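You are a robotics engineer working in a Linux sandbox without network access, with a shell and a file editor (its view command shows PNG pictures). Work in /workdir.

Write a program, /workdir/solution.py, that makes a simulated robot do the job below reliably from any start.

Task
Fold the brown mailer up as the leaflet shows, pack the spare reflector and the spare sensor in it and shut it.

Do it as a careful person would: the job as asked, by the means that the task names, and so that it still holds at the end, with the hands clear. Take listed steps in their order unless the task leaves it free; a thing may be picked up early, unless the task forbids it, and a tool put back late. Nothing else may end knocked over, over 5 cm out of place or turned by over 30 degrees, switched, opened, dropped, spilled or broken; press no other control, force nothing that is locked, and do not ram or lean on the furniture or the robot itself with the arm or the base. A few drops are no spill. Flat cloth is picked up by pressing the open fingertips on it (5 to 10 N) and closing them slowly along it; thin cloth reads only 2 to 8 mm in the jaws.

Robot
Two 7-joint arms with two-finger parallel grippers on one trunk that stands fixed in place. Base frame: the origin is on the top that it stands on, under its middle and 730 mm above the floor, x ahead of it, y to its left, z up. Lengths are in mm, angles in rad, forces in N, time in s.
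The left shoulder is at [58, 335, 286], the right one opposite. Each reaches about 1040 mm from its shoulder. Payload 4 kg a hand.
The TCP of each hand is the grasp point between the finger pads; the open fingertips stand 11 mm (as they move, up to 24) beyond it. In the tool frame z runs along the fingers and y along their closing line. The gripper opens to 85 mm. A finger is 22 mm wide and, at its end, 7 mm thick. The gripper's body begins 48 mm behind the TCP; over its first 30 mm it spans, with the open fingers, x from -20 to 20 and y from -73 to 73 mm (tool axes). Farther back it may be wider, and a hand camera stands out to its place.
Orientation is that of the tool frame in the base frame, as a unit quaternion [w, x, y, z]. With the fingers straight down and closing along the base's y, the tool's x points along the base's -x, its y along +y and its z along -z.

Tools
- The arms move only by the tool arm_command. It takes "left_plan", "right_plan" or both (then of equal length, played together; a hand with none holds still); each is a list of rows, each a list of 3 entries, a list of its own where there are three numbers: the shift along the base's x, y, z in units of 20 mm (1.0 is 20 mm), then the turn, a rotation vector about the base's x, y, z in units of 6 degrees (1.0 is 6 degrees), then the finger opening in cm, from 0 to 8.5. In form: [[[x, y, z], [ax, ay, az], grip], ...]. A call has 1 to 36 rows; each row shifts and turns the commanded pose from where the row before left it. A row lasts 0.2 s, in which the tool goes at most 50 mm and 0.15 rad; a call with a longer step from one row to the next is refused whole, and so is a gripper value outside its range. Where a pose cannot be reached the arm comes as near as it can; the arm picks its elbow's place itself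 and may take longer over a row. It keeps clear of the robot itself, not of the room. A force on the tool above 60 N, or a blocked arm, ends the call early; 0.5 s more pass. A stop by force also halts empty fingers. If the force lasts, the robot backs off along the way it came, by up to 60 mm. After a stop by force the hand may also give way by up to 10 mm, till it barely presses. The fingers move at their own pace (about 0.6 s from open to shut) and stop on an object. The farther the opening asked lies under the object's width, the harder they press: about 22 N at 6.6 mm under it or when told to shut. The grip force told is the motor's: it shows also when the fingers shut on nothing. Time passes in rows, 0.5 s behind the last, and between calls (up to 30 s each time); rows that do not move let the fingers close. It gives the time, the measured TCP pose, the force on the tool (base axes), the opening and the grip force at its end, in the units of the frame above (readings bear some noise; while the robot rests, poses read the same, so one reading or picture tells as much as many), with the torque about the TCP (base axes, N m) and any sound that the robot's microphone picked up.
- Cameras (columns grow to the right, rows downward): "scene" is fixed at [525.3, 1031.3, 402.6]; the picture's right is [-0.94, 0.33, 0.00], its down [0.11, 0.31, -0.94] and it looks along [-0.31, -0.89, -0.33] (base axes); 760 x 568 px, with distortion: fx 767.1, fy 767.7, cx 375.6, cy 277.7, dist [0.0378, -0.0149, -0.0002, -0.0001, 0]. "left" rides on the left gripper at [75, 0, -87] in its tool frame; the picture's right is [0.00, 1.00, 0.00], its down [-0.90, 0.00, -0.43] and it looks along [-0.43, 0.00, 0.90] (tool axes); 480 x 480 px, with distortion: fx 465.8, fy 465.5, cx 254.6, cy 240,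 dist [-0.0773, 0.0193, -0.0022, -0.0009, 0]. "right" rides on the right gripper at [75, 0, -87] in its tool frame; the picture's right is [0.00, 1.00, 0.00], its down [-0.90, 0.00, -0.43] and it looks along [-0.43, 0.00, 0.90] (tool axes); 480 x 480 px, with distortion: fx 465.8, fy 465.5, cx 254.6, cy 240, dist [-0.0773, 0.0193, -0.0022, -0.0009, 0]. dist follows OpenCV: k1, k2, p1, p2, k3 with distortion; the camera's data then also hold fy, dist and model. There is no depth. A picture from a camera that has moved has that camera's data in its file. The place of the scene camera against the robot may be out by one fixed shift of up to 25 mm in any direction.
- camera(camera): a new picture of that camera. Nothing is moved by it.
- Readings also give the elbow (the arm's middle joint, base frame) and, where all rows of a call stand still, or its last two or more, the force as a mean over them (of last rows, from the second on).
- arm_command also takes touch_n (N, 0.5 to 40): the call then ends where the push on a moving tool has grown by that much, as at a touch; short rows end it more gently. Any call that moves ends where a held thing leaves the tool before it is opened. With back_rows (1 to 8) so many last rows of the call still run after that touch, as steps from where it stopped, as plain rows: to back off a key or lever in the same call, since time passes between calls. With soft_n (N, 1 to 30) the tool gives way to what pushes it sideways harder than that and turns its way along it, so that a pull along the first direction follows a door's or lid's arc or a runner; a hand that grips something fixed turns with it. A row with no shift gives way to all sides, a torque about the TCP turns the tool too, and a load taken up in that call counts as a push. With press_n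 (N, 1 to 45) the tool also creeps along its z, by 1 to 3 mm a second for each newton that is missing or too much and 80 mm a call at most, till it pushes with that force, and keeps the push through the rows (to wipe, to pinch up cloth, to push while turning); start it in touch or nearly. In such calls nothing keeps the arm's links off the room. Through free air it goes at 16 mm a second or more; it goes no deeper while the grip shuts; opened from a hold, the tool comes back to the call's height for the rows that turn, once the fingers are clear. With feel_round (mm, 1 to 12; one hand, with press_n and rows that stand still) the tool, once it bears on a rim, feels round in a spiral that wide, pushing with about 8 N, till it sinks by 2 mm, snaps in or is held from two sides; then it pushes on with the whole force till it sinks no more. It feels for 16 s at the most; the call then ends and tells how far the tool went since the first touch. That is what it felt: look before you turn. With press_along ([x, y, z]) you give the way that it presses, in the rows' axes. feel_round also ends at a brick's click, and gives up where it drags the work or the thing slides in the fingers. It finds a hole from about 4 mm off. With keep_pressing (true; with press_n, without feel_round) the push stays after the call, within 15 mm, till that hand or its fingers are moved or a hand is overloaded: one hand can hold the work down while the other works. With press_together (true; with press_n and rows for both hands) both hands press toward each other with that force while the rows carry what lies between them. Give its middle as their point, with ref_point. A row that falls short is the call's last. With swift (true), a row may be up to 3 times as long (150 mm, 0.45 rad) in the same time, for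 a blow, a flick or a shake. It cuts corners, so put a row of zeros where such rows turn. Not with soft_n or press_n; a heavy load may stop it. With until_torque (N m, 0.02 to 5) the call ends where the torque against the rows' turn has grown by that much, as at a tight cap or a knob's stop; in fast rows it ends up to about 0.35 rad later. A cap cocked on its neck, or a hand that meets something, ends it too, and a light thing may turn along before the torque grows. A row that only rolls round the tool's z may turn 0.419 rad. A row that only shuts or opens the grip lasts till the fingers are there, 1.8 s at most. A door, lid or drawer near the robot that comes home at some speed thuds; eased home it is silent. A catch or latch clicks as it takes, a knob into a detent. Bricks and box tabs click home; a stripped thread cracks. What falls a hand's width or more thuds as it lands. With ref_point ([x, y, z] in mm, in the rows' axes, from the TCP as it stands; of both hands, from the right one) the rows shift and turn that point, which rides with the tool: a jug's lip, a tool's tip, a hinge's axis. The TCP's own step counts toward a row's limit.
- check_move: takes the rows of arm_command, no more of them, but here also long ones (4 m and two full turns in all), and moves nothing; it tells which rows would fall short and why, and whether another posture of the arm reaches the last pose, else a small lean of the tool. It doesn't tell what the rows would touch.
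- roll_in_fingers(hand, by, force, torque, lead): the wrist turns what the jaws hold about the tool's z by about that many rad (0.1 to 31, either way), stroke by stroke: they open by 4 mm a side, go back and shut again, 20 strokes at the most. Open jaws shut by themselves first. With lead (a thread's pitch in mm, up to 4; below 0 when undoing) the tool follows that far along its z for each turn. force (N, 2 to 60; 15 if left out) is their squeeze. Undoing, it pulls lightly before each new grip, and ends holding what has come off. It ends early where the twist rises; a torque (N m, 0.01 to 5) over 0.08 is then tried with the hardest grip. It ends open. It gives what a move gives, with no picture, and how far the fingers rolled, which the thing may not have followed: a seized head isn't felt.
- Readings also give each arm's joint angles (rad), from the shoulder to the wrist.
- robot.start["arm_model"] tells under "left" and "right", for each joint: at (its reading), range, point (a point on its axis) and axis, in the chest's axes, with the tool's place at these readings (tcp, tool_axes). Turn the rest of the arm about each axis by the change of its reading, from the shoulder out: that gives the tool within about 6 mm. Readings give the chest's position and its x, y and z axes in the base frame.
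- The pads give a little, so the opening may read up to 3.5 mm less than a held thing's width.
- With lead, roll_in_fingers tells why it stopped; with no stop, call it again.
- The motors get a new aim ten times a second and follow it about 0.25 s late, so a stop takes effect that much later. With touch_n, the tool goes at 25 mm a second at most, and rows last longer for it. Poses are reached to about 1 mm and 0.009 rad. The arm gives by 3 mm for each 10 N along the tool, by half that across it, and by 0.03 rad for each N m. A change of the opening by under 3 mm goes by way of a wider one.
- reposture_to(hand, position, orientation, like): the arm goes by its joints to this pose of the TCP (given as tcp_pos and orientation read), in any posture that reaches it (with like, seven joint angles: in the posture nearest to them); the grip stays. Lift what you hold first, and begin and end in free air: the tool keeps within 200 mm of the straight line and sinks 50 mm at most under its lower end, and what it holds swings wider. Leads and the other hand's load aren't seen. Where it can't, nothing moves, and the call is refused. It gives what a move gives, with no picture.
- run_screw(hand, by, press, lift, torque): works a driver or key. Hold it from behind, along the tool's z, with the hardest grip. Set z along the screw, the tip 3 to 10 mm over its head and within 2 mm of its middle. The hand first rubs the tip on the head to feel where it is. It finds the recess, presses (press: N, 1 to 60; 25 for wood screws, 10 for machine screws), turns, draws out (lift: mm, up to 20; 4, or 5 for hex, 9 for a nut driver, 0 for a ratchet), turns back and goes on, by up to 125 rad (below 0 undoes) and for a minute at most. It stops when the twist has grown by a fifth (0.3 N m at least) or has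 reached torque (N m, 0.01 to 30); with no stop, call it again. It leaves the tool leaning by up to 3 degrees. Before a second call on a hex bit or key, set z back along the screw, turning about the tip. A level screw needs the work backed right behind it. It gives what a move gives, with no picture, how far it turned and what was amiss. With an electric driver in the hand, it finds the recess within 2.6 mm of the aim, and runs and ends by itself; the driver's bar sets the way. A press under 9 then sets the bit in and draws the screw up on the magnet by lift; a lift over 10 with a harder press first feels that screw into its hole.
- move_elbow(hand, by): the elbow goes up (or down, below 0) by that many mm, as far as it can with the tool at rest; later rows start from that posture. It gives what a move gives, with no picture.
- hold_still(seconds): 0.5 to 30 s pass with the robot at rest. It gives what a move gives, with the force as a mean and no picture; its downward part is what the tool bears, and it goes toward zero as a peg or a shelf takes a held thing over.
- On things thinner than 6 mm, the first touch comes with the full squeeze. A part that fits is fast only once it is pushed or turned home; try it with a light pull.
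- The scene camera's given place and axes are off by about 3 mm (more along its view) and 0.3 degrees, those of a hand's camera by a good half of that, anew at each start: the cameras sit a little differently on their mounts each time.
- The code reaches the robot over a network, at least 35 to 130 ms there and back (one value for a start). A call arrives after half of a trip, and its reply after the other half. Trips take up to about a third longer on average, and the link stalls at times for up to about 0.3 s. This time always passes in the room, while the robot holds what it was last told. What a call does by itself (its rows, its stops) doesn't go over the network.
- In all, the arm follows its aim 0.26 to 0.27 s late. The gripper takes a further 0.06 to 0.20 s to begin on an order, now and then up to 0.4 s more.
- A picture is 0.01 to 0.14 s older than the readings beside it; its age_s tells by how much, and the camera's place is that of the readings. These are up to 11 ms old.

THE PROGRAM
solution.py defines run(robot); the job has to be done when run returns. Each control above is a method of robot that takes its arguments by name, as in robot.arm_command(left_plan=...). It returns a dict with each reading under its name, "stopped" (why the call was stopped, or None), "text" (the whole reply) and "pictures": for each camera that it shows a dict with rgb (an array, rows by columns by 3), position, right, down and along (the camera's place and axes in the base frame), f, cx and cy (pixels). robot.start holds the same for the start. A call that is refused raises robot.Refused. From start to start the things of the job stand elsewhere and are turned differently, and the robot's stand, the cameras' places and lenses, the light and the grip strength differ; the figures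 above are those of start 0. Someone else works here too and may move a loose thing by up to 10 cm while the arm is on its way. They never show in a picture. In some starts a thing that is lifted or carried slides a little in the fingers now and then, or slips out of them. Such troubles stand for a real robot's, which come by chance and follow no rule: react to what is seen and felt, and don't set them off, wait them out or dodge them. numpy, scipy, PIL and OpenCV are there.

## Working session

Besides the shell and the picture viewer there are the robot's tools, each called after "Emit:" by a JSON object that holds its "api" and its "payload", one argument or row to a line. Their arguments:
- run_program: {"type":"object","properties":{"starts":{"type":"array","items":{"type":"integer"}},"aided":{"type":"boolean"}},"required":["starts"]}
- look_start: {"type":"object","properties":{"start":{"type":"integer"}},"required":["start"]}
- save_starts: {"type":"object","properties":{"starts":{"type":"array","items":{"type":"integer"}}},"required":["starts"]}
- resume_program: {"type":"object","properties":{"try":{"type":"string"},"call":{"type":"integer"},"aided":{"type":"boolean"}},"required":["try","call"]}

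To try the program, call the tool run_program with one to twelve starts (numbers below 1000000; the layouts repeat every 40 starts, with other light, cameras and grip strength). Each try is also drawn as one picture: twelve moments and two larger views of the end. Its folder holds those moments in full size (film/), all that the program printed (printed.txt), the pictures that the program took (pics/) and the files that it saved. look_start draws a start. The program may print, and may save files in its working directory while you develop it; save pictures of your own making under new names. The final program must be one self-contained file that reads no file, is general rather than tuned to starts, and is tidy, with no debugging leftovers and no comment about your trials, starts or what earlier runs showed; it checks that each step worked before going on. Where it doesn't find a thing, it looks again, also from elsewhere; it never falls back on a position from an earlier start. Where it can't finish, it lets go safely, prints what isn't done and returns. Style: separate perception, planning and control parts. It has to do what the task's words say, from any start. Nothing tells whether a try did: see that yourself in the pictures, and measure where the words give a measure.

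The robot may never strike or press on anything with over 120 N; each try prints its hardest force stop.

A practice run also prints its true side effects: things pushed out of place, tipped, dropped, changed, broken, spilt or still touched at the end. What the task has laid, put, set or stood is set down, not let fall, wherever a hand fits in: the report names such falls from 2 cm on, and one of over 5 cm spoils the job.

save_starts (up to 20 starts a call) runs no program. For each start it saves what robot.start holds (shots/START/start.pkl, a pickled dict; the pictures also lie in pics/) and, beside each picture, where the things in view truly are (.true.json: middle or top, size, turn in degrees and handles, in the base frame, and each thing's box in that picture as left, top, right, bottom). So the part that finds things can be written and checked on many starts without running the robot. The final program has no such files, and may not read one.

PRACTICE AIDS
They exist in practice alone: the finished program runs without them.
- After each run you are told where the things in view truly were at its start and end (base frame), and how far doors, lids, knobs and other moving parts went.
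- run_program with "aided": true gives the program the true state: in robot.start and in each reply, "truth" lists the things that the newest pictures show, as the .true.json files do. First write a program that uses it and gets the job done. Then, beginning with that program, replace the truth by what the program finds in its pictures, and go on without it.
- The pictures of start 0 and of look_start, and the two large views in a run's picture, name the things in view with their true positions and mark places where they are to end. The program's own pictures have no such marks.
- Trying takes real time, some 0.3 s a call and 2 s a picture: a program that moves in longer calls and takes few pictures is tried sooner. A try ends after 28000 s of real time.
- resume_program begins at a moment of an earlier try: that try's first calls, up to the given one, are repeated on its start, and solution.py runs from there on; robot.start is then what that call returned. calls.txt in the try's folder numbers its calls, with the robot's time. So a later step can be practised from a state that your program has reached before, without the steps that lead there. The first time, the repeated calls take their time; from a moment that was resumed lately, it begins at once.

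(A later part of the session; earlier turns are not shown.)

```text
truly, parts that move: brown mailer front wall turns from 90 (shut) to 0 (open) degrees: 0 at the start, 0 to 161.8 on the way, 87.1 at the end; brown mailer right inner wall turns from 90 (shut) to 0 (open) degrees: 0 at the start, 0 to 110.8 on the way, 91.5 at the end; brown mailer left front ear turns from 90 (shut) to 0 (open) degrees: -0 at the start, -78.9 to 165.6 on the way, 88 at the end; brown mailer right wall top turns from 90 (shut) to 0 (open) degrees: 0 at the start, 0 to 94.7 on the way, 87.9 at the end; brown mailer right front ear turns from 90 (shut) to 0 (open) degrees: -0 at the start, -78.9 to 166.1 on the way, 89.6 at the end; brown mailer right outer wall turns from 90 (shut) to 0 (open) degrees: 0 at the start, -0.1 to 90.4 on the way, 89.5 at the end; brown mailer right back ear turns from 90 (shut) to 0 (open) degrees: 0 at the start, 0 to 172 on the way, 89.5 at the end; brown mailer left outer wall turns from 90 (shut) to 0 (open) degrees: 0 at the start, -0.1 to 90.4 on the way, 51.7 at the end
close second side: the second side wall did not click home
close second side: the right hand was stopped (stopped in row 5 (right hand): the force on the tool passed its limit at 66 N (the readings are from after the stop); the commanded pose is now the measured one)
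close second side: the right hand was stopped (stopped in row 4 (right hand): the force on the tool passed its limit at 66 N (the readings are from after the stop); the commanded pose is now the measured one)
close second side: the right hand was stopped (stopped in row 7 (right hand): the force on the tool passed its limit at 66 N (the readings are from after the stop); the commanded pose is now the measured one)
Not done: the second side wall, and all that comes after it.

start 30: the program ran to its end; ended at 677 s after 275 calls; force stops 0; side effects: none; picture: runs/057_start30/film.png
truly, at the start (base frame, mm): brown mailer middle [259.0, -49.0, 2.0], turned 75.0 degrees; spare reflector middle [266.0, 305.0, 9.0], turned -40.0 degrees; brown mailer inside top [255.0, -48.0, 3.0], turned 75.0 degrees; spare sensor middle [179.0, -399.0, 11.0], turned 53.0 degrees; brown mailer right front ear middle [388.0, 55.0, 2.0], turned to -0.0 degrees (shut 90.0, open 0.0); brown mailer right inner wall middle [314.0, 153.0, 2.0], turned to 0.0 degrees (shut 90.0, open 0.0); brown mailer right wall top middle [305.0, 119.0, 2.0], turned to 0.0 degrees (shut 90.0, open 0.0); brown mailer right outer wall middle [296.0, 86.0, 2.0], turned to 0.0 degrees (shut 90.0, open 0.0); brown mailer left front ear middle [316.0, -205.0, 2.0], turned to -0.0 degrees (shut 90.0, open 0.0); brown mailer front wall middle [353.0, -75.0, 2.0], turned to 0.0 degrees (shut 90.0, open 0.0); brown mailer right back ear middle [201.0, 107.0, 2.0], turned to 0.0 degrees (shut 90.0, open 0.0); brown mailer left wall top middle [212.0, -218.0, 2.0], turned to 0.0 degrees (shut 90.0, open 0.0); brown mailer left outer wall middle [221.0, -184.0, 2.0], turned to 0.0 degrees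 (shut 90.0, open 0.0); brown mailer left inner wall middle [203.0, -251.0, 2.0], turned to 0.0 degrees (shut 90.0, open 0.0); brown mailer back wall middle [164.0, -23.0, 2.0], turned to -0.0 degrees (shut 90.0, open 0.0); brown mailer right lid wing middle [102.0, 119.0, 2.0], turned to 0.0 degrees (shut 90.0, open 0.0)
truly, at the end (base frame, mm): brown mailer middle [281.0, 2.0, 2.0], turned 91.0 degrees; brown mailer right wall top middle [280.0, 107.0, 64.0], turned to 92.4 degrees (shut 90.0, open 0.0); brown mailer left wall top middle [283.0, -103.0, 64.0], turned to 91.2 degrees (shut 90.0, open 0.0); brown mailer right front ear middle [319.0, 108.0, 34.0], turned to 89.6 degrees (shut 90.0, open 0.0); brown mailer left front ear middle [321.0, -102.0, 34.0], turned to 89.6 degrees (shut 90.0, open 0.0); brown mailer right outer wall middle [280.0, 111.0, 33.0], turned to 89.5 degrees (shut 90.0, open 0.0); brown mailer right lid wing middle [277.0, 99.0, 39.0], turned to 89.0 degrees (shut 90.0, open 0.0); brown mailer left outer wall middle [283.0, -106.0, 33.0], turned to 89.5 degrees (shut 90.0, open 0.0); brown mailer left lid wing middle [279.0, -95.0, 39.0], turned to 89.0 degrees (shut 90.0, open 0.0); brown mailer right inner wall middle [280.0, 104.0, 33.0], turned to 87.0 degrees (shut 90.0, open 0.0); brown mailer left inner wall middle [283.0, -99.0, 33.0], turned to 88.1 degrees (shut 90.0, open 0.0); brown mailer lid middle [277.0, 2.0, 62.0], turned to 94.5 degrees (shut 90.0, open 0.0); brown mailer front wall middle [350.0, 3.0, 33.0], turned to 86.3 degrees (shut 90.0, open 0.0); brown mailer tuck flap middle [343.0, 3.0, 32.0], turned to 84.7 degrees (shut 90.0, open 0.0); brown mailer back wall middle [214.0, 1.0, 33.0], turned to 87.5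 degrees (shut 90.0, open 0.0)
truly, parts that move: brown mailer right front ear turns from 90 (shut) to 0 (open) degrees: -0 at the start, -78.8 to 170.6 on the way, 89.6 at the end; brown mailer right inner wall turns from 90 (shut) to 0 (open) degrees: 0 at the start, 0 to 109.5 on the way, 87 at the end; brown mailer right wall top turns from 90 (shut) to 0 (open) degrees: 0 at the start, 0 to 94.1 on the way, 92.4 at the end; brown mailer right outer wall turns from 90 (shut) to 0 (open) degrees: 0 at the start, -0.1 to 90.4 on the way, 89.5 at the end; brown mailer left front ear turns from 90 (shut) to 0 (open) degrees: -0 at the start, -78.8 to 167.4 on the way, 89.6 at the end; brown mailer front wall turns from 90 (shut) to 0 (open) degrees: 0 at the start, 0 to 161.5 on the way, 86.3 at the end; brown mailer right back ear turns from 90 (shut) to 0 (open) degrees: 0 at the start, 0 to 172 on the way, 89.6 at the end; brown mailer left wall top turns from 90 (shut) to 0 (open) degrees: 0 at the start, 0 to 93.6 on the way, 91.2 at the end
Done: the mailer is folded, packed and shut.

start 31: the program ran to its end; ended at 648 s after 261 calls; force stops 0; side effects: none; picture: runs/057_start31/film.png
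truly, at the start (base frame, mm): brown mailer middle [236.0, -22.0, 2.0], turned 84.0 degrees; spare reflector middle [197.0, 371.0, 9.0], turned 123.0 degrees; brown mailer inside top [232.0, -21.0, 3.0], turned 84.0 degrees; spare sensor middle [184.0, -342.0, 11.0], turned 25.0 degrees; brown mailer right front ear middle [346.0, 103.0, 2.0], turned to -0.0 degrees (shut 90.0, open 0.0); brown mailer right inner wall middle [257.0, 186.0, 2.0], turned to 0.0 degrees (shut 90.0, open 0.0); brown mailer right wall top middle [253.0, 152.0, 2.0], turned to 0.0 degrees (shut 90.0, open 0.0); brown mailer right outer wall middle [250.0, 118.0, 2.0], turned to 0.0 degrees (shut 90.0, open 0.0); brown mailer front wall middle [333.0, -31.0, 2.0], turned to 0.0 degrees (shut 90.0, open 0.0); brown mailer left front ear middle [319.0, -165.0, 2.0], turned to -0.0 degrees (shut 90.0, open 0.0); brown mailer right back ear middle [153.0, 122.0, 2.0], turned to 0.0 degrees (shut 90.0, open 0.0); brown mailer left inner wall middle [215.0, -230.0, 2.0], turned to 0.0 degrees (shut 90.0, open 0.0); brown mailer left wall top middle [219.0, -196.0, 2.0], turned to 0.0 degrees (shut 90.0, open 0.0); brown mailer left outer wall middle [222.0, -161.0, 2.0], turned to 0.0 degrees (shut 90.0, open 0.0); brown mailer back wall middle [138.0, -12.0, 2.0], turned to -0.0 degrees (shut 90.0, open 0.0)
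truly, at the end (base frame, mm): brown mailer middle [278.0, 0.0, 2.0], turned 90.0 degrees; brown mailer right wall top middle [278.0, 105.0, 64.0], turned to 92.2 degrees (shut 90.0, open 0.0); brown mailer left wall top middle [278.0, -105.0, 64.0], turned to 91.2 degrees (shut 90.0, open 0.0); brown mailer right front ear middle [317.0, 105.0, 33.0], turned to 89.6 degrees (shut 90.0, open 0.0); brown mailer left front ear middle [316.0, -105.0, 33.0], turned to 89.6 degrees (shut 90.0, open 0.0); brown mailer right outer wall middle [278.0, 109.0, 33.0], turned to 89.5 degrees (shut 90.0, open 0.0); brown mailer left outer wall middle [278.0, -109.0, 33.0], turned to 89.5 degrees (shut 90.0, open 0.0); brown mailer right lid wing middle [274.0, 97.0, 39.0], turned to 89.0 degrees (shut 90.0, open 0.0); brown mailer left lid wing middle [274.0, -97.0, 39.0], turned to 89.0 degrees (shut 90.0, open 0.0); brown mailer right inner wall middle [278.0, 101.0, 33.0], turned to 87.1 degrees (shut 90.0, open 0.0); brown mailer left inner wall middle [278.0, -101.0, 33.0], turned to 88.1 degrees (shut 90.0, open 0.0); brown mailer lid middle [273.0, 0.0, 62.0], turned to 94.9 degrees (shut 90.0, open 0.0); brown mailer front wall middle [346.0, 0.0, 33.0], turned to 86.8 degrees (shut 90.0, open 0.0); brown mailer tuck flap middle [340.0, 0.0, 32.0], turned to 84.2 degrees (shut 90.0, open 0.0); brown mailer back wall middle [210.0, 0.0, 33.0], turned to 87.2 degrees (shut 90.0, open 0.0)
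truly, parts that move: brown mailer right front ear turns from 90 (shut) to 0 (open) degrees: -0 at the start, -78.9 to 170.6 on the way, 89.6 at the end; brown mailer right inner wall turns from 90 (shut) to 0 (open) degrees: 0 at the start, 0 to 109.3 on the way, 87.1 at the end; brown mailer right wall top turns from 90 (shut) to 0 (open) degrees: 0 at the start, 0 to 97.5 on the way, 92.2 at the end; brown mailer right outer wall turns from 90 (shut) to 0 (open) degrees: 0 at the start, -0.1 to 90.4 on the way, 89.5 at the end; brown mailer front wall turns from 90 (shut) to 0 (open) degrees: 0 at the start, 0 to 161.9 on the way, 86.8 at the end; brown mailer left front ear turns from 90 (shut) to 0 (open) degrees: -0 at the start, -78.9 to 166.3 on the way, 89.6 at the end; brown mailer right back ear turns from 90 (shut) to 0 (open) degrees: 0 at the start, 0 to 172 on the way, 89.6 at the end; brown mailer left inner wall turns from 90 (shut) to 0 (open) degrees: 0 at the start, 0 to 108.9 on the way, 88.1 at the end
Done: the mailer is folded, packed and shut.

start 33: the program ran to its end; ended at 645 s after 255 calls; force stops 0; side effects: none; picture: runs/057_start33/film.png
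truly, at the start (base frame, mm): brown mailer middle [256.0, 28.0, 2.0], turned 56.0 degrees; spare reflector middle [269.0, 371.0, 9.0], turned 109.0 degrees; brown mailer inside top [252.0, 31.0, 3.0], turned 56.0 degrees; spare sensor middle [191.0, -397.0, 11.0], turned -174.0 degrees; brown mailer right inner wall middle [373.0, 201.0, 2.0], turned to 0.0 degrees (shut 90.0, open 0.0); brown mailer right wall top middle [354.0, 173.0, 2.0], turned to 0.0 degrees (shut 90.0, open 0.0); brown mailer right front ear middle [411.0, 86.0, 2.0], turned to -0.0 degrees (shut 90.0, open 0.0); brown mailer right outer wall middle [334.0, 144.0, 2.0], turned to 0.0 degrees (shut 90.0, open 0.0); brown mailer right back ear middle [251.0, 194.0, 2.0], turned to 0.0 degrees (shut 90.0, open 0.0); brown mailer front wall middle [337.0, -27.0, 2.0], turned to 0.0 degrees (shut 90.0, open 0.0); brown mailer left front ear middle [260.0, -138.0, 2.0], turned to -0.0 degrees (shut 90.0, open 0.0); brown mailer back wall middle [174.0, 83.0, 2.0], turned to -0.0 degrees (shut 90.0, open 0.0); brown mailer right lid wing middle [161.0, 238.0, 2.0], turned to 0.0 degrees (shut 90.0, open 0.0); brown mailer left outer wall middle [177.0, -88.0, 2.0], turned to 0.0 degrees (shut 90.0, open 0.0); brown mailer lid middle [95.0, 137.0, 2.0], turned to -0.0 degrees (shut 90.0, open 0.0); brown mailer left wall top middle [157.0, -116.0, 2.0], turned to 0.0 degrees (shut 90.0, open 0.0)
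truly, at the end (base frame, mm): brown mailer middle [283.0, 3.0, 2.0], turned 91.0 degrees; brown mailer right wall top middle [282.0, 109.0, 65.0], turned to 91.0 degrees (shut 90.0, open 0.0); brown mailer left wall top middle [284.0, -102.0, 65.0], turned to 89.8 degrees (shut 90.0, open 0.0); brown mailer right front ear middle [321.0, 109.0, 34.0], turned to 89.5 degrees (shut 90.0, open 0.0); brown mailer left front ear middle [323.0, -101.0, 34.0], turned to 89.5 degrees (shut 90.0, open 0.0); brown mailer right outer wall middle [282.0, 112.0, 33.0], turned to 89.5 degrees (shut 90.0, open 0.0); brown mailer left outer wall middle [284.0, -105.0, 33.0], turned to 89.5 degrees (shut 90.0, open 0.0); brown mailer right lid wing middle [276.0, 101.0, 38.0], turned to 89.0 degrees (shut 90.0, open 0.0); brown mailer left lid wing middle [279.0, -94.0, 38.0], turned to 89.0 degrees (shut 90.0, open 0.0); brown mailer right inner wall middle [282.0, 105.0, 33.0], turned to 88.4 degrees (shut 90.0, open 0.0); brown mailer left inner wall middle [284.0, -98.0, 34.0], turned to 89.5 degrees (shut 90.0, open 0.0); brown mailer lid middle [277.0, 3.0, 62.0], turned to 96.4 degrees (shut 90.0, open 0.0); brown mailer front wall middle [352.0, 4.0, 33.0], turned to 86.1 degrees (shut 90.0, open 0.0); brown mailer tuck flap middle [344.0, 4.0, 32.0], turned to 82.5 degrees (shut 90.0, open 0.0); brown mailer back wall middle [214.0, 3.0, 33.0], turned to 85.6 degrees (shut 90.0, open 0.0)
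truly, parts that move: brown mailer right inner wall turns from 90 (shut) to 0 (open) degrees: 0 at the start, 0 to 110 on the way, 88.4 at the end; brown mailer right wall top turns from 90 (shut) to 0 (open) degrees: 0 at the start, -0.1 to 94 on the way, 91 at the end; brown mailer right front ear turns from 90 (shut) to 0 (open) degrees: -0 at the start, -78.8 to 170.1 on the way, 89.5 at the end; brown mailer right outer wall turns from 90 (shut) to 0 (open) degrees: 0 at the start, -0.1 to 90.4 on the way, 89.5 at the end; brown mailer right back ear turns from 90 (shut) to 0 (open) degrees: 0 at the start, 0 to 172 on the way, 89.5 at the end; brown mailer front wall turns from 90 (shut) to 0 (open) degrees: 0 at the start, 0 to 161.7 on the way, 86.1 at the end; brown mailer left front ear turns from 90 (shut) to 0 (open) degrees: -0 at the start, -78.8 to 167.1 on the way, 89.5 at the end; brown mailer back wall turns from 90 (shut) to 0 (open) degrees: -0 at the start, -0 to 87.4 on the way, 85.6 at the end
Done: the mailer is folded, packed and shut.

start 35: the program ran to its end; ended at 649 s after 265 calls; force stops 0; side effects: none; picture: runs/057_start35/film.png
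truly, at the start (base frame, mm): brown mailer middle [304.0, -39.0, 2.0], turned 75.0 degrees; spare reflector middle [206.0, 277.0, 9.0], turned -20.0 degrees; brown mailer inside top [300.0, -38.0, 3.0], turned 75.0 degrees; spare sensor middle [365.0, -398.0, 11.0], turned -124.0 degrees; brown mailer right front ear middle [432.0, 67.0, 2.0], turned to -0.0 degrees (shut 90.0, open 0.0); brown mailer right inner wall middle [358.0, 163.0, 2.0], turned to 0.0 degrees (shut 90.0, open 0.0); brown mailer right wall top middle [349.0, 130.0, 2.0], turned to 0.0 degrees (shut 90.0, open 0.0); brown mailer left front ear middle [363.0, -194.0, 2.0], turned to -0.0 degrees (shut 90.0, open 0.0); brown mailer right outer wall middle [340.0, 97.0, 2.0], turned to 0.0 degrees (shut 90.0, open 0.0); brown mailer front wall middle [399.0, -64.0, 2.0], turned to 0.0 degrees (shut 90.0, open 0.0); brown mailer right back ear middle [245.0, 116.0, 2.0], turned to 0.0 degrees (shut 90.0, open 0.0); brown mailer left wall top middle [259.0, -208.0, 2.0], turned to 0.0 degrees (shut 90.0, open 0.0); brown mailer left outer wall middle [268.0, -174.0, 2.0], turned to 0.0 degrees (shut 90.0, open 0.0); brown mailer left inner wall middle [251.0, -241.0, 2.0], turned to 0.0 degrees (shut 90.0, open 0.0); brown mailer back wall middle [209.0, -14.0, 2.0], turned to -0.0 degrees (shut 90.0, open 0.0); brown mailer right lid wing middle [146.0, 128.0, 2.0], turned to 0.0 degrees (shut 90.0, open 0.0)
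truly, at the end (base frame, mm): brown mailer middle [280.0, 1.0, 2.0], turned 92.0 degrees; brown mailer right wall top middle [278.0, 106.0, 64.0], turned to 92.1 degrees (shut 90.0, open 0.0); brown mailer left wall top middle [283.0, -104.0, 64.0], turned to 91.2 degrees (shut 90.0, open 0.0); brown mailer right front ear middle [316.0, 107.0, 34.0], turned to 89.6 degrees (shut 90.0, open 0.0); brown mailer left front ear middle [322.0, -103.0, 34.0], turned to 89.6 degrees (shut 90.0, open 0.0); brown mailer right outer wall middle [278.0, 109.0, 33.0], turned to 89.5 degrees (shut 90.0, open 0.0); brown mailer left outer wall middle [283.0, -108.0, 33.0], turned to 89.5 degrees (shut 90.0, open 0.0); brown mailer right lid wing middle [274.0, 98.0, 39.0], turned to 89.0 degrees (shut 90.0, open 0.0); brown mailer left lid wing middle [279.0, -97.0, 39.0], turned to 89.0 degrees (shut 90.0, open 0.0); brown mailer right inner wall middle [278.0, 102.0, 33.0], turned to 87.3 degrees (shut 90.0, open 0.0); brown mailer left inner wall middle [283.0, -101.0, 33.0], turned to 88.1 degrees (shut 90.0, open 0.0); brown mailer lid middle [276.0, 1.0, 62.0], turned to 94.7 degrees (shut 90.0, open 0.0); brown mailer front wall middle [349.0, 3.0, 33.0], turned to 86.4 degrees (shut 90.0, open 0.0); brown mailer tuck flap middle [342.0, 2.0, 32.0], turned to 84.4 degrees (shut 90.0, open 0.0); brown mailer back wall middle [213.0, -1.0, 33.0], turned to 87.3 degrees (shut 90.0, open 0.0)
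truly, parts that move: brown mailer right front ear turns from 90 (shut) to 0 (open) degrees: -0 at the start, -78.8 to 171.5 on the way, 89.6 at the end; brown mailer right inner wall turns from 90 (shut) to 0 (open) degrees: 0 at the start, 0 to 109.2 on the way, 87.3 at the end; brown mailer right wall top turns from 90 (shut) to 0 (open) degrees: 0 at the start, 0 to 95.9 on the way, 92.1 at the end; brown mailer left front ear turns from 90 (shut) to 0 (open) degrees: -0 at the start, -78.8 to 168 on the way, 89.6 at the end; brown mailer right outer wall turns from 90 (shut) to 0 (open) degrees: 0 at the start, -0.1 to 90.4 on the way, 89.5 at the end; brown mailer front wall turns from 90 (shut) to 0 (open) degrees: 0 at the start, 0 to 161.7 on the way, 86.4 at the end; brown mailer right back ear turns from 90 (shut) to 0 (open) degrees: 0 at the start, 0 to 172 on the way, 89.6 at the end; brown mailer left wall top turns from 90 (shut) to 0 (open) degrees: 0 at the start, 0 to 93.9 on the way, 91.2 at the end
Done: the mailer is folded, packed and shut.

start 36: the program ran to its end; ended at 681 s after 278 calls; force stops 0; side effects: none; picture: runs/057_start36/film.png
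truly, at the start (base frame, mm): brown mailer middle [190.0, -77.0, 2.0], turned 55.0 degrees; spare reflector middle [262.0, 237.0, 9.0], turned 94.0 degrees; brown mailer inside top [187.0, -75.0, 3.0], turned 55.0 degrees; spare sensor middle [291.0, -421.0, 11.0], turned -122.0 degrees; brown mailer right front ear middle [346.0, -22.0, 2.0], turned to -0.0 degrees (shut 90.0, open 0.0); brown mailer right inner wall middle [309.0, 95.0, 2.0], turned to 0.0 degrees (shut 90.0, open 0.0); brown mailer right wall top middle [290.0, 66.0, 2.0], turned to 0.0 degrees (shut 90.0, open 0.0); brown mailer right outer wall middle [270.0, 38.0, 2.0], turned to 0.0 degrees (shut 90.0, open 0.0); brown mailer front wall middle [270.0, -133.0, 2.0], turned to 0.0 degrees (shut 90.0, open 0.0); brown mailer right back ear middle [187.0, 89.0, 2.0], turned to 0.0 degrees (shut 90.0, open 0.0); brown mailer back wall middle [109.0, -21.0, 2.0], turned to -0.0 degrees (shut 90.0, open 0.0); brown mailer right lid wing middle [98.0, 134.0, 2.0], turned to 0.0 degrees (shut 90.0, open 0.0); brown mailer left front ear middle [193.0, -243.0, 2.0], turned to -0.0 degrees (shut 90.0, open 0.0)
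truly, at the end (base frame, mm): brown mailer middle [282.0, 3.0, 2.0], turned 91.0 degrees; brown mailer right wall top middle [280.0, 109.0, 64.0], turned to 91.9 degrees (shut 90.0, open 0.0); brown mailer left wall top middle [284.0, -102.0, 64.0], turned to 91.3 degrees (shut 90.0, open 0.0); brown mailer right front ear middle [319.0, 109.0, 33.0], turned to 89.6 degrees (shut 90.0, open 0.0); brown mailer left front ear middle [322.0, -101.0, 33.0], turned to 89.6 degrees (shut 90.0, open 0.0); brown mailer right outer wall middle [280.0, 112.0, 33.0], turned to 89.5 degrees (shut 90.0, open 0.0); brown mailer left outer wall middle [284.0, -105.0, 33.0], turned to 89.5 degrees (shut 90.0, open 0.0); brown mailer right lid wing middle [276.0, 101.0, 39.0], turned to 89.0 degrees (shut 90.0, open 0.0); brown mailer left lid wing middle [280.0, -94.0, 39.0], turned to 89.0 degrees (shut 90.0, open 0.0); brown mailer right inner wall middle [280.0, 105.0, 33.0], turned to 87.5 degrees (shut 90.0, open 0.0); brown mailer left inner wall middle [284.0, -98.0, 33.0], turned to 88.1 degrees (shut 90.0, open 0.0); brown mailer lid middle [277.0, 3.0, 62.0], turned to 94.9 degrees (shut 90.0, open 0.0); brown mailer front wall middle [350.0, 5.0, 33.0], turned to 86.8 degrees (shut 90.0, open 0.0); brown mailer tuck flap middle [344.0, 5.0, 32.0], turned to 84.2 degrees (shut 90.0, open 0.0); brown mailer back wall middle [214.0, 2.0, 33.0], turned to 87.2 degrees (shut 90.0, open 0.0)
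truly, parts that move: brown mailer right front ear turns from 90 (shut) to 0 (open) degrees: -0 at the start, -78.9 to 172 on the way, 89.6 at the end; brown mailer right inner wall turns from 90 (shut) to 0 (open) degrees: 0 at the start, 0 to 109.7 on the way, 87.5 at the end; brown mailer right wall top turns from 90 (shut) to 0 (open) degrees: 0 at the start, 0 to 97.6 on the way, 91.9 at the end; brown mailer right outer wall turns from 90 (shut) to 0 (open) degrees: 0 at the start, -0.1 to 90.4 on the way, 89.5 at the end; brown mailer front wall turns from 90 (shut) to 0 (open) degrees: 0 at the start, 0 to 161.8 on the way, 86.8 at the end; brown mailer right back ear turns from 90 (shut) to 0 (open) degrees: 0 at the start, 0 to 172 on the way, 89.6 at the end; brown mailer back wall turns from 90 (shut) to 0 (open) degrees: -0 at the start, -0 to 90.4 on the way, 87.2 at the end; brown mailer right lid wing turns from 90 (shut) to 0 (open) degrees: 0 at the start, 0 to 95.2 on the way, 89 at the end
pack: the fingers touched something above the reflector
Done: the mailer is folded, packed and shut.

start 37: the program ran to its end; ended at 662 s after 262 calls; force stops 0; side effects: none; picture: runs/057_start37/film.png
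truly, at the start (base frame, mm): brown mailer middle [225.0, -83.0, 2.0], turned 67.0 degrees; spare reflector middle [260.0, 292.0, 9.0], turned 49.0 degrees; brown mailer inside top [222.0, -81.0, 3.0], turned 67.0 degrees; spare sensor middle [186.0, -427.0, 11.0], turned 166.0 degrees; brown mailer right front ear middle [367.0, 3.0, 2.0], turned to -0.0 degrees (shut 90.0, open 0.0); brown mailer right outer wall middle [280.0, 46.0, 2.0], turned to 0.0 degrees (shut 90.0, open 0.0); brown mailer right wall top middle [294.0, 78.0, 2.0], turned to 0.0 degrees (shut 90.0, open 0.0); brown mailer right inner wall middle [308.0, 109.0, 2.0], turned to 0.0 degrees (shut 90.0, open 0.0); brown mailer front wall middle [315.0, -121.0, 2.0], turned to 0.0 degrees (shut 90.0, open 0.0); brown mailer right back ear middle [189.0, 79.0, 2.0], turned to 0.0 degrees (shut 90.0, open 0.0); brown mailer back wall middle [135.0, -44.0, 2.0], turned to -0.0 degrees (shut 90.0, open 0.0); brown mailer left front ear middle [261.0, -245.0, 2.0], turned to -0.0 degrees (shut 90.0, open 0.0); brown mailer right lid wing middle [92.0, 105.0, 2.0], turned to 0.0 degrees (shut 90.0, open 0.0); brown mailer left outer wall middle [170.0, -212.0, 2.0], turned to 0.0 degrees (shut 90.0, open 0.0); brown mailer lid middle [46.0, -6.0, 2.0], turned to -0.0 degrees (shut 90.0, open 0.0); brown mailer left wall top middle [156.0, -244.0, 2.0], turned to 0.0 degrees (shut 90.0, open 0.0)
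truly, at the end (base frame, mm): brown mailer middle [282.0, -2.0, 2.0], turned 90.0 degrees; brown mailer right wall top middle [281.0, 103.0, 64.0], turned to 91.9 degrees (shut 90.0, open 0.0); brown mailer left wall top middle [282.0, -107.0, 64.0], turned to 91.7 degrees (shut 90.0, open 0.0); brown mailer right front ear middle [319.0, 103.0, 33.0], turned to 89.6 degrees (shut 90.0, open 0.0); brown mailer left front ear middle [320.0, -107.0, 33.0], turned to 89.6 degrees (shut 90.0, open 0.0); brown mailer right outer wall middle [281.0, 107.0, 33.0], turned to 89.5 degrees (shut 90.0, open 0.0); brown mailer left outer wall middle [282.0, -110.0, 33.0], turned to 89.5 degrees (shut 90.0, open 0.0); brown mailer right lid wing middle [278.0, 96.0, 39.0], turned to 89.0 degrees (shut 90.0, open 0.0); brown mailer left lid wing middle [279.0, -99.0, 39.0], turned to 89.0 degrees (shut 90.0, open 0.0); brown mailer right inner wall middle [281.0, 100.0, 33.0], turned to 87.4 degrees (shut 90.0, open 0.0); brown mailer left inner wall middle [282.0, -103.0, 33.0], turned to 87.6 degrees (shut 90.0, open 0.0); brown mailer lid middle [278.0, -2.0, 62.0], turned to 94.4 degrees (shut 90.0, open 0.0); brown mailer front wall middle [350.0, -2.0, 33.0], turned to 87.0 degrees (shut 90.0, open 0.0); brown mailer tuck flap middle [344.0, -2.0, 32.0], turned to 84.8 degrees (shut 90.0, open 0.0); brown mailer back wall middle [214.0, -2.0, 33.0], turned to 87.6 degrees (shut 90.0, open 0.0)
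truly, parts that move: brown mailer right front ear turns from 90 (shut) to 0 (open) degrees: -0 at the start, -78.9 to 170.6 on the way, 89.6 at the end; brown mailer right outer wall turns from 90 (shut) to 0 (open) degrees: 0 at the start, -0.1 to 90.4 on the way, 89.5 at the end; brown mailer right wall top turns from 90 (shut) to 0 (open) degrees: 0 at the start, 0 to 97.6 on the way, 91.9 at the end; brown mailer right inner wall turns from 90 (shut) to 0 (open) degrees: 0 at the start, 0 to 109.7 on the way, 87.4 at the end; brown mailer front wall turns from 90 (shut) to 0 (open) degrees: 0 at the start, 0 to 161.8 on the way, 87 at the end; brown mailer right back ear turns from 90 (shut) to 0 (open) degrees: 0 at the start, 0 to 172 on the way, 89.6 at the end; brown mailer back wall turns from 90 (shut) to 0 (open) degrees: -0 at the start, -0 to 89 on the way, 87.6 at the end; brown mailer left front ear turns from 90 (shut) to 0 (open) degrees: -0 at the start, -78.8 to 165.1 on the way, 89.6 at the end
Done: the mailer is folded, packed and shut.

start 39: the program ran to its end; ended at 697 s after 277 calls; force stops 0; side effects: none; picture: runs/057_start39/film.png
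truly, at the start (base frame, mm): brown mailer middle [163.0, -11.0, 2.0], turned 69.0 degrees; spare reflector middle [198.0, 362.0, 9.0], turned -126.0 degrees; brown mailer inside top [159.0, -10.0, 3.0], turned 69.0 degrees; spare sensor middle [226.0, -341.0, 11.0], turned 69.0 degrees; brown mailer right front ear middle [302.0, 79.0, 2.0], turned to -0.0 degrees (shut 90.0, open 0.0); brown mailer left front ear middle [204.0, -172.0, 2.0], turned to -0.0 degrees (shut 90.0, open 0.0); brown mailer right inner wall middle [238.0, 184.0, 2.0], turned to 0.0 degrees (shut 90.0, open 0.0); brown mailer front wall middle [254.0, -47.0, 2.0], turned to 0.0 degrees (shut 90.0, open 0.0); brown mailer right wall top middle [226.0, 152.0, 2.0], turned to 0.0 degrees (shut 90.0, open 0.0); brown mailer right outer wall middle [213.0, 119.0, 2.0], turned to 0.0 degrees (shut 90.0, open 0.0)
truly, at the end (base frame, mm): brown mailer middle [279.0, 2.0, 2.0], turned 90.0 degrees; brown mailer right wall top middle [279.0, 107.0, 64.0], turned to 91.5 degrees (shut 90.0, open 0.0); brown mailer left wall top middle [279.0, -104.0, 64.0], turned to 91.0 degrees (shut 90.0, open 0.0); brown mailer right front ear middle [317.0, 107.0, 33.0], turned to 89.6 degrees (shut 90.0, open 0.0); brown mailer left front ear middle [318.0, -103.0, 33.0], turned to 89.6 degrees (shut 90.0, open 0.0); brown mailer right outer wall middle [279.0, 110.0, 33.0], turned to 89.5 degrees (shut 90.0, open 0.0); brown mailer right lid wing middle [275.0, 99.0, 39.0], turned to 89.0 degrees (shut 90.0, open 0.0); brown mailer left outer wall middle [279.0, -107.0, 33.0], turned to 89.5 degrees (shut 90.0, open 0.0); brown mailer left lid wing middle [276.0, -96.0, 39.0], turned to 89.0 degrees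 (shut 90.0, open 0.0); brown mailer right inner wall middle [279.0, 103.0, 33.0], turned to 87.8 degrees (shut 90.0, open 0.0); brown mailer left inner wall middle [279.0, -100.0, 33.0], turned to 88.3 degrees (shut 90.0, open 0.0); brown mailer lid middle [275.0, 2.0, 62.0], turned to 94.4 degrees (shut 90.0, open 0.0); brown mailer front wall middle [347.0, 2.0, 33.0], turned to 87.0 degrees (shut 90.0, open 0.0); brown mailer tuck flap middle [341.0, 2.0, 32.0], turned to 84.8 degrees (shut 90.0, open 0.0); brown mailer back wall middle [211.0, 1.0, 33.0], turned to 87.7 degrees (shut 90.0, open 0.0)
truly, parts that move: brown mailer right front ear turns from 90 (shut) to 0 (open) degrees: -0 at the start, -78.8 to 170.7 on the way, 89.6 at the end; brown mailer left front ear turns from 90 (shut) to 0 (open) degrees: -0 at the start, -78.8 to 166.2 on the way, 89.6 at the end; brown mailer right inner wall turns from 90 (shut) to 0 (open) degrees: 0 at the start, 0 to 109.7 on the way, 87.8 at the end; brown mailer front wall turns from 90 (shut) to 0 (open) degrees: 0 at the start, 0 to 161.7 on the way, 87 at the end; brown mailer right wall top turns from 90 (shut) to 0 (open) degrees: 0 at the start, 0 to 96 on the way, 91.5 at the end; brown mailer right outer wall turns from 90 (shut) to 0 (open) degrees: 0 at the start, -0.1 to 90.4 on the way, 89.5 at the end; brown mailer right back ear turns from 90 (shut) to 0 (open) degrees: 0 at the start, 0 to 172 on the way, 89.6 at the end; brown mailer left outer wall turns from 90 (shut) to 0 (open) degrees: 0 at the start, -0.1 to 90.4 on the way, 89.5 at the end
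pack: the sensor slipped out of the fingers
Done: the mailer is folded, packed and shut.
```

```bash
cd /workdir; cp -r src keep/src_057; awk '/roll_wall/&&!a{a=1} a' runs/057_start29/log.txt | sed 's/ sw-*[0-9]*//g' | cut -c1-135 | head -75; grep -B4 -A3 FAILED runs/057_start36/log.txt | cut -c1-170
```

```text
#158 roll_wall:1543 l 257,257,32 g0 | 
#159 roll_wall:1544 l 257,78,110 g0 | rfe=90 rO=90 rT=10 rI=59 
#160 roll_wall:1546 l 257,166,112 g0 | rO=52 rT=2 rI=35 
#161 roll_wall:1547 l 256,125,103 g0 | rfe=88 rO=78 rT=5 rI=42 
#162 roll_wall:1548 l 258,100,90 e0,-4,6 F-2,-3,18 g0 | rO=86 rT=85 
#163 roll_wall:1550 l 256,161,105 g50 | rfe=85 rO=51 rT=44 rI=33 
#164 roll_wall:1551 l 255,96,75 g50 | rfe=89 rO=84 rT=72 rI=47 
#165 roll_wall:1553 l 256,88,52 g45 | rO=89 rT=82 rI=55 
#166 roll_wall:1553 l 257,90,44 e0,-1,3 g41 | rT=88 rI=57 stopped in row 3 (left hand): the held thing left the tool; the commanded pos
#167 roll_wall:1553 l 256,91,41 g41 | rT=92 
#168 roll_wall:1553 l 256,91,32 F0,1,3 g41 | rT=94 
#169 roll_wall:1553 l 256,96,32 g30 | rI=66 
#170 roll_wall:1553 l 256,100,34 g23 | rT=78 rI=90 stopped in row 2 (left hand): the held thing left the tool; the commanded pose is no
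#171 roll_wall:1553 l 257,100,33 g23 | 
#172 roll_wall:1553 l 257,103,35 g16 | rT=71 rI=104 stopped in row 1 (left hand): the held thing left the tool; the commanded pose is n
#173 roll_wall:1553 l 257,103,35 g15 | 
#174 roll_wall:1554 l 258,106,34 g9 | rT=69 rI=111 
#175 roll_wall:1555 l 259,103,38 e2,-1,3 F0,5,6 g10 | x=281 rT=72 rI=108 lbe=91 tilt1 
#176 roll_wall:1556 l 258,104,33 g23 | rT=75 rI=104 
#177 roll_wall:1561 l 275,104,104 g0 | 
#178 roll_wall:1563 l 275,105,94 g0 | 
#179 roll_wall:1564 l 275,103,92 e0,-2,8 F-2,0,21 g0 | rT=83 rI=96  heard: click, click
#180 roll_wall:1566 l 275,103,90 e0,-2,14 F-6,-1,34 g0 | rT=95 rI=86 
#181 roll_wall:1567 l 275,105,105 g0 | 
STEP 7 the second side wall call=181 clock=468
#182 hold_wall:1576 l 263,105,107 g40 | 
#183 hold_wall:1577 l 261,106,46 F0,1,6 g9 | 
#184 let_go:1161 r 279,-104,99 e0,0,3 g40 | B=88 lbe=89 
#185 close_second_side:1594 r 365,-150,251 g85 | F=86 B=87 
SEEN#186 close_second_side:1594 mis=0.005 279.5,-0.4,90.4  OFF rfe:81/90 rT:84/94 rI:96/86
#187 roll_wall:1543 r 258,-257,33 e-1,-1,3 g0 | 
#188 roll_wall:1544 r 258,-76,114 e1,2,3 g0 | lO=88 lT=10 lI=60 
#189 roll_wall:1546 r 258,-165,116 g0 | B=85 lO=51 lT=2 lI=37 
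#190 roll_wall:1547 r 258,-124,106 e1,1,3 F0,0,2 g0 | lfe=88 lO=77 lT=5 lI=41 
#191 roll_wall:1548 r 259,-101,91 e2,2,7 F0,0,12 g0 | lO=82 lT=14 lI=113 
#192 roll_wall:1550 r 259,-161,109 e2,0,3 g50 | lfe=85 lO=58 lT=2 lI=64 
#193 roll_wall:1551 r 258,-96,78 g50 | lfe=90 lO=90 lT=8 lI=107 
#194 roll_wall:1553 r 257,-88,54 g44 | lI=126 
#195 roll_wall:1553 r 257,-90,44 e0,1,3 g41 | lI=136 
#196 roll_wall:1553 r 258,-91,34 e1,0,4 F1,-3,5 g42 | lT=10 
#197 roll_wall:1553 r 258,-94,34 g31 | lT=27 lI=131 stopped in row 2 (right hand): the held thing left the tool; the commanded pose is 
#198 roll_wall:1553 r 258,-95,32 g31 | 
#199 roll_wall:1553 r 258,-99,33 F1,3,-1 g22 | lT=38 lI=129 
#200 roll_wall:1553 r 257,-102,34 g12 | lT=53 lI=123 
#201 roll_wall:1554 r 257,-105,33 F2,2,-1 g9 | lT=58 
#202 roll_wall:1555 r 258,-103,36 F1,0,3 g10 | lT=59 lI=120 tilt1 
#203 roll_wall:1556 r 257,-105,33 g25 | lT=50 
#204 roll_wall:1561 r 276,-104,104 g0 | lfe=85 lO=42 lT=30 lI=82 
#205 roll_wall:1563 r 275,-104,94 g0 | lO=39 lI=90 
#206 roll_wall:1564 r 276,-102,92 e1,3,8 F-3,2,23 g0 | lfe=87 lT=32 
#207 roll_wall:1567 r 275,-104,104 g0 | lfe=85 lbe=88 lO=41 lT=30 lI=81 
#208 roll_wall:1563 r 314,-104,94 g0 | lO=36 lT=32 lI=91 
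#209 roll_wall:1564 r 315,-102,92 e0,2,8 F-4,2,20 g0 | lfe=87 
#210 roll_wall:1567 r 316,-104,104 g0 | lfe=85 lO=40 lT=30 lI=82 
#211 roll_wall:1563 r 249,-104,94 g0 | lO=36 lT=32 lI=92 
#212 roll_wall:1564 r 250,-103,92 e0,2,8 F-4,2,21 g0 | lfe=87 lbe=90 
#213 roll_wall:1567 r 250,-105,105 g0 | lfe=85 lO=40 lT=30 lI=82 
FAILED close_second_side the second side wall did not click home
#214 let_go:1161 l 273,107,103 g30 | rT=93 
#215 hands_off:1174 l 274,106,203 e0,1,3 g30 | 
#216 hands_off:1174 r 250,-105,200 g0 | lI=78 
#217 attempt:1183 l 397,142,391 g85 r 403,-140,391 g85 | 
SEEN#219 attempt:1183 mis=0.000 279.3,0.6,90.3 lO=38 lT=46 lI=61 OFF rT:84/93 rI:96/87 lT:46/30 lI:61/78
#220 hold_wall:1576 l 259,105,109 e-1,0,3 g40 | 
#221 hold_wall:1577 l 261,104,48 e1,-1,4 F1,0,3 g10 | rI=88 
#222 close_second_side:1594 r 365,-149,249 g85 | 
SEEN#223 close_second_side:1594 mis=0.006 279.7,-0.8,90.5  OFF rT:84/92 rI:96/88 lT:46/30 lI:61/77
#224 roll_wall:1543 r 260,-254,28 g0 | 
#225 roll_wall:1544 r 257,-78,112 g0 | 
#226 roll_wall:1546 r 257,-166,115 g0 | 
#227 roll_wall:1547 r 257,-124,103 g0 | 
#228 roll_wall:1548 r 258,-101,93 e1,3,9 F-1,3,20 g0 | lbe=86 lO=48 lI=89 
#229 roll_wall:1550 r 259,-161,106 g50 | lbe=84 lO=46 lI=77 
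#230 roll_wall:1551 r 257,-98,87 e0,-1,11 F-1,-7,30 g52 | lbe=104 lO=65 lT=55 lI=61 
#231 roll_wall:1553 r 258,-95,88 e1,-6,36 g49 | lbe=92 lO=60 lT=34 lI=80 stopped in row 5 (right hand): the force on the tool passed it
#199 transfer:1307 l 269,319,30 e0,0,5 g78 sw-96 | stopped in row 8 (left hand): the force on the tool changed by as much as was asked; the commanded pose now lies on the
#200 hands_off:1174 l 269,318,199 g77 | 
#201 views_from:1196 l 344,268,328 g85 | 
ITEM#202 find:1233 reflector [224.1 287. ] 3 [0.86] err [ 2.1 -2. ] 0 z9.0 t0
FAILED pack the fingers touched something above the reflector
#203 go_home:1062 l 345,268,329 g85 | 
REPOSTURE left [420.6 250.4 329.3] sw-55 None
#205 attempt:1183 l 394,142,391 g85 sw-80 r 400,-138,389 g85 | 
```

```bash
cd /workdir && cat > dev/roll_stats.py <<'E'
import re,sys,glob
for r in sorted(sum((glob.glob(f'runs/{n}_start*') for n in sys.argv[1:]),[])):
    st={}; out=[]; k=None; first=None; seen=None
    for l in open(r+'/log.txt'):
        if l.startswith('SEEN'):
            m=re.search(r'mis=\S+ ([-\d.]+),([-\d.]+),([-\d.]+)',l); seen=tuple(map(float,m.groups()))
        if not l.startswith('#'): continue
        for a,b in re.findall(r'(\w+)=(-?\d+)',l.split('|')[1]): st[a]=int(b)
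        m=re.match(r'#\d+ roll_wall:(\d+) (\w) (\S+)( e\S+)?( F\S+)?',l)
        if not m: k=None if 'go_home' not in l else k; continue
        n=int(m[1])
        if first is None: first=n
        s='r' if m[2]=='l' else 'l'; d=n-first
        f=lambda:f"{st.get(s+'O',0)}/{st.get(s+'T',0)}/{st.get(s+'I',0)}"
        if d==0: out.append(f"\n   {m[2]} F{st['F']} B{st['B']} dy={seen[1]-st.get('y',0):+.0f} I0={st.get(s+'I')}")
        if d==4: out.append(f"{f()} y{m[3].split(',')[1]},{m[3].split(',')[2]} ->")
        if d==5: out.append(f"{f()} {m[3]}{m[4] or ''}{m[5] or ''} fe{st.get(s+'fe')} be{st.get(s+'be')} F{st['F']} B{st['B']}")
    print(r[5:],' '.join(out[:6]).replace('\n',' |'))
E
python3 dev/roll_stats.py 055 056 057 | sed 's/_start/_/; s/   */ /g'
```

```text
055_13 | l F87 B87 dy=-1 I0=30 80/4/39 y122,104 -> 85/77/47 259,100,90 e0,-3,6 F-1,-1,13 fe90 be89 F87 B87 | r F87 B84 dy=+0 I0=30 78/5/42 y-124,105 -> 84/74/46 258,-102,92 e2,2,7 F-3,1,16 fe88 be89 F87 B84
055_15 | l F87 B90 dy=-1 I0=30 81/5/40 y123,102 -> 85/80/46 256,99,89 e-1,-4,5 F-2,-1,14 fe88 be89 F87 B90 | r F87 B85 dy=-2 I0=30 78/5/42 y-125,104 -> 85/77/42 256,-103,91 e0,3,7 F-2,1,18 fe88 be88 F87 B85
055_17 | l F87 B89 dy=-2 I0=31 81/4/38 y124,103 -> 87/88/40 260,101,90 e1,-2,6 F0,-1,15 fe89 be89 F87 B89 | r F87 B86 dy=-1 I0=30 76/5/44 y-127,104 -> 85/77/44 257,-103,91 e0,3,7 F-2,1,16 fe88 be89 F87 B86
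055_2 | l F87 B90 dy=-2 I0=31 79/5/42 y124,104 -> 86/86/42 259,100,90 e1,-3,6 F-1,-2,15 fe88 be89 F87 B90 | r F87 B84 dy=-1 I0=30 75/5/43 y-126,105 -> 84/75/43 256,-102,92 e0,2,8 F-1,0,18 fe88 be89 F87 B84
055_20 | l F87 B90 dy=-0 I0=30 76/5/45 y127,104 -> 86/83/41 258,102,91 e1,-2,6 F-2,-2,19 fe90 be89 F87 B90 | r F87 B85 dy=+0 I0=31 78/5/44 y-124,104 -> 84/75/47 260,-102,91 e0,2,7 F-2,0,15 fe90 be90 F87 B85
055_22 | l F88 B89 dy=-2 I0=31 80/5/41 y124,104 -> 86/82/44 256,101,90 e-1,-2,5 F-1,-3,14 fe88 be89 F88 B89 | r F85 B84 dy=-0 I0=31 76/5/46 y-126,105 -> 83/68/53 252,-104,92 e1,1,8 F-1,-1,16 fe88 be89 F85 B84
055_26 | l F87 B89 dy=-0 I0=30 79/5/41 y123,103 -> 86/81/45 260,98,89 e2,-4,5 F-1,-2,14 fe88 be90 F87 B89 | r F87 B85 dy=+1 I0=31 78/5/41 y-126,104 -> 85/77/44 254,-102,91 e-1,2,7 F-4,3,17 fe90 be89 F87 B85
055_7 | l F87 B87 dy=+0 I0=31 79/5/43 y126,103 -> 84/78/46 264,102,90 e3,-3,5 F0,-2,15 fe87 be89 F87 B87 | r F87 B85 dy=-2 I0=31 77/5/43 y-123,104 -> 84/75/46 255,-100,91 e1,3,7 F-3,2,18 fe88 be89 F87 B85
056_0 | l F88 B88 dy=-1 I0=31 79/5/40 y125,104 -> 85/79/44 257,102,91 e-1,-2,6 F-2,-2,17 fe88 be89 F88 B88 | r F88 B85 dy=-1 I0=30 78/5/42 y-125,104 -> 85/78/42 258,-102,91 e1,2,7 F-2,0,18 fe88 be90 F88 B85
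056_11 | l F87 B89 dy=+1 I0=30 78/5/43 y125,104 -> 86/79/43 258,101,91 e1,-3,7 F-2,-4,15 fe88 be89 F87 B89 | r F85 B84 dy=-0 I0=30 77/5/42 y-124,106 -> 83/70/50 253,-101,91 e-1,1,7 F-2,1,16 fe88 be89 F85 B84
056_16 | l F88 B89 dy=-0 I0=30 78/4/40 y125,105 -> 84/76/47 258,101,90 e1,-2,6 F-1,0,14 fe89 be89 F88 B89 | r F88 B84 dy=-2 I0=30 77/5/42 y-127,104 -> 86/79/42 252,-103,91 e0,2,7 F-4,3,19 fe88 be89 F88 B84
056_19 | l F87 B89 dy=+0 I0=30 79/5/40 y128,104 -> 87/87/40 261,105,90 e-1,-2,6 F-4,-2,19 fe88 be89 F87 B89 | r F87 B84 dy=-1 I0=30 78/4/39 y-120,105 -> 86/76/48 255,-95,90 e0,4,6 F-2,0,15 fe88 be89 F87 B84
056_21 | l F87 B87 dy=-2 I0=30 80/5/42 y124,103 -> 85/78/47 257,100,90 e1,-3,5 F-2,-1,15 fe89 be89 F87 B87 | r F87 B85 dy=-0 I0=30 76/5/46 y-126,104 -> 84/72/49 251,-103,92 e-1,1,7 F0,0,18 fe88 be90 F87 B85
056_23 | l F88 B90 dy=-1 I0=30 80/4/38 y124,104 -> 86/81/45 257,100,89 e-1,-3,5 F-1,-2,13 fe88 be90 F88 B90 | r F88 B86 dy=-1 I0=30 76/5/44 y-127,105 -> 84/76/44 256,-104,92 e1,2,7 F-2,0,19 fe88 be90 F88 B86
056_24 | l F88 B88 dy=-1 I0=30 80/5/40 y123,103 -> 86/82/43 256,100,90 e-1,-2,6 F-2,-2,16 fe88 be89 F88 B88 | r F88 B84 dy=+0 I0=30 77/5/44 y-125,104 -> 85/76/46 258,-102,91 e1,3,7 F-2,1,15 fe88 be89 F88 B84
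056_25 | l F87 B90 dy=-1 I0=30 80/4/39 y124,104 -> 85/80/44 259,100,90 e0,-3,6 F-2,-2,15 fe88 be89 F87 B90 | r F86 B86 dy=-0 I0=30 77/5/42 y-127,104 -> 85/76/45 260,-103,92 e1,3,7 F0,1,16 fe88 be89 F86 B86
056_4 | l F87 B87 dy=-2 I0=31 79/4/43 y126,103 -> 85/77/48 258,102,89 e1,-3,5 F-1,-2,12 fe88 be89 F87 B87 | r F87 B84 dy=-1 I0=30 77/4/42 y-126,104 -> 85/79/42 256,-102,91 e1,2,7 F-3,3,19 fe88 be89 F87 B84
056_8 | l F87 B90 dy=-1 I0=30 81/4/40 y124,104 -> 85/80/46 257,101,89 e0,-3,5 F-1,-2,15 fe89 be89 F87 B90 | r F87 B85 dy=-1 I0=30 73/6/48 y-126,104 -> 84/75/44 249,-102,92 e-2,2,8 F-1,0,16 fe88 be89 F87 B85
057_27 | l F87 B89 dy=-1 I0=30 79/4/40 y125,104 -> 87/86/40 258,101,90 e0,-3,6 F-2,-2,15 fe89 be89 F87 B89 | r F87 B87 dy=-0 I0=30 77/6/45 y-124,103 -> 85/82/41 257,-101,91 e1,3,7 F-3,2,18 fe88 be89 F87 B87
057_28 | l F87 B89 dy=-1 I0=30 79/5/43 y125,104 -> 85/77/49 258,102,89 e-1,-2,5 F-1,-1,13 fe89 be89 F87 B89 | r F87 B86 dy=-1 I0=30 76/6/45 y-126,105 -> 83/76/45 257,-103,91 e2,2,7 F-2,1,16 fe88 be89 F87 B86
057_29 | l F88 B91 dy=+1 I0=30 78/5/42 y125,103 -> 86/85/42 258,100,90 e0,-4,6 F-2,-3,18 fe88 be90 F88 B91 | r F86 B87 dy=-0 I0=30 77/5/41 y-124,106 -> 82/14/113 259,-101,91 e2,2,7 F0,0,12 fe88 be89 F86 B85
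057_30 | l F87 B89 dy=+1 I0=29 77/5/43 y125,104 -> 85/81/43 259,102,91 e0,-2,7 F-2,-1,19 fe89 be89 F87 B89 | r F87 B85 dy=-1 I0=30 77/5/42 y-125,104 -> 84/79/42 257,-102,91 e2,1,7 F-1,0,16 fe88 be89 F87 B85
057_31 | l F87 B90 dy=-2 I0=30 80/4/40 y124,103 -> 85/81/44 259,101,89 e1,-3,5 F-1,-3,15 fe88 be89 F87 B90 | r F87 B85 dy=-0 I0=30 76/5/43 y-126,104 -> 85/81/41 252,-102,91 e1,1,7 F-2,2,15 fe88 be89 F87 B85
057_33 | l F87 B87 dy=-1 I0=30 80/4/40 y125,103 -> 85/80/46 258,100,90 e0,-4,5 F0,-4,15 fe89 be89 F87 B87 | r F87 B85 dy=-0 I0=30 78/5/44 y-123,104 -> 84/74/49 256,-99,91 e-1,4,6 F-1,1,13 fe88 be89 F87 B85
057_35 | l F87 B89 dy=+1 I0=30 79/5/41 y124,103 -> 86/84/41 256,100,90 e-2,-3,6 F-2,-2,18 fe89 be89 F87 B89 | r F87 B85 dy=-1 I0=30 77/5/41 y-126,104 -> 85/80/41 255,-102,91 e1,2,7 F-1,1,18 fe88 be89 F87 B85
057_36 | l F87 B90 dy=+1 I0=30 78/5/40 y125,103 -> 86/84/40 257,101,90 e-1,-3,6 F-2,0,15 fe88 be90 F87 B90 | r F87 B85 dy=-1 I0=31 79/4/40 y-125,104 -> 85/81/43 257,-101,91 e0,3,7 F-2,2,19 fe88 be90 F87 B85
057_37 | l F88 B89 dy=-1 I0=31 79/5/42 y124,104 -> 85/80/46 258,100,89 e1,-3,5 F-1,-1,13 fe88 be90 F88 B89 | r F88 B85 dy=+0 I0=30 78/5/42 y-126,105 -> 85/79/42 253,-103,91 e0,1,7 F-2,0,16 fe88 be88 F88 B85
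057_39 | l F88 B89 dy=+0 I0=30 79/5/42 y124,104 -> 85/82/42 259,101,90 e1,-2,6 F-1,-1,15 fe88 be90 F88 B89 | r F88 B85 dy=+0 I0=31 78/5/40 y-125,104 -> 85/80/45 252,-100,90 e0,4,6 F-2,3,16 fe88 be90 F88 B85
```

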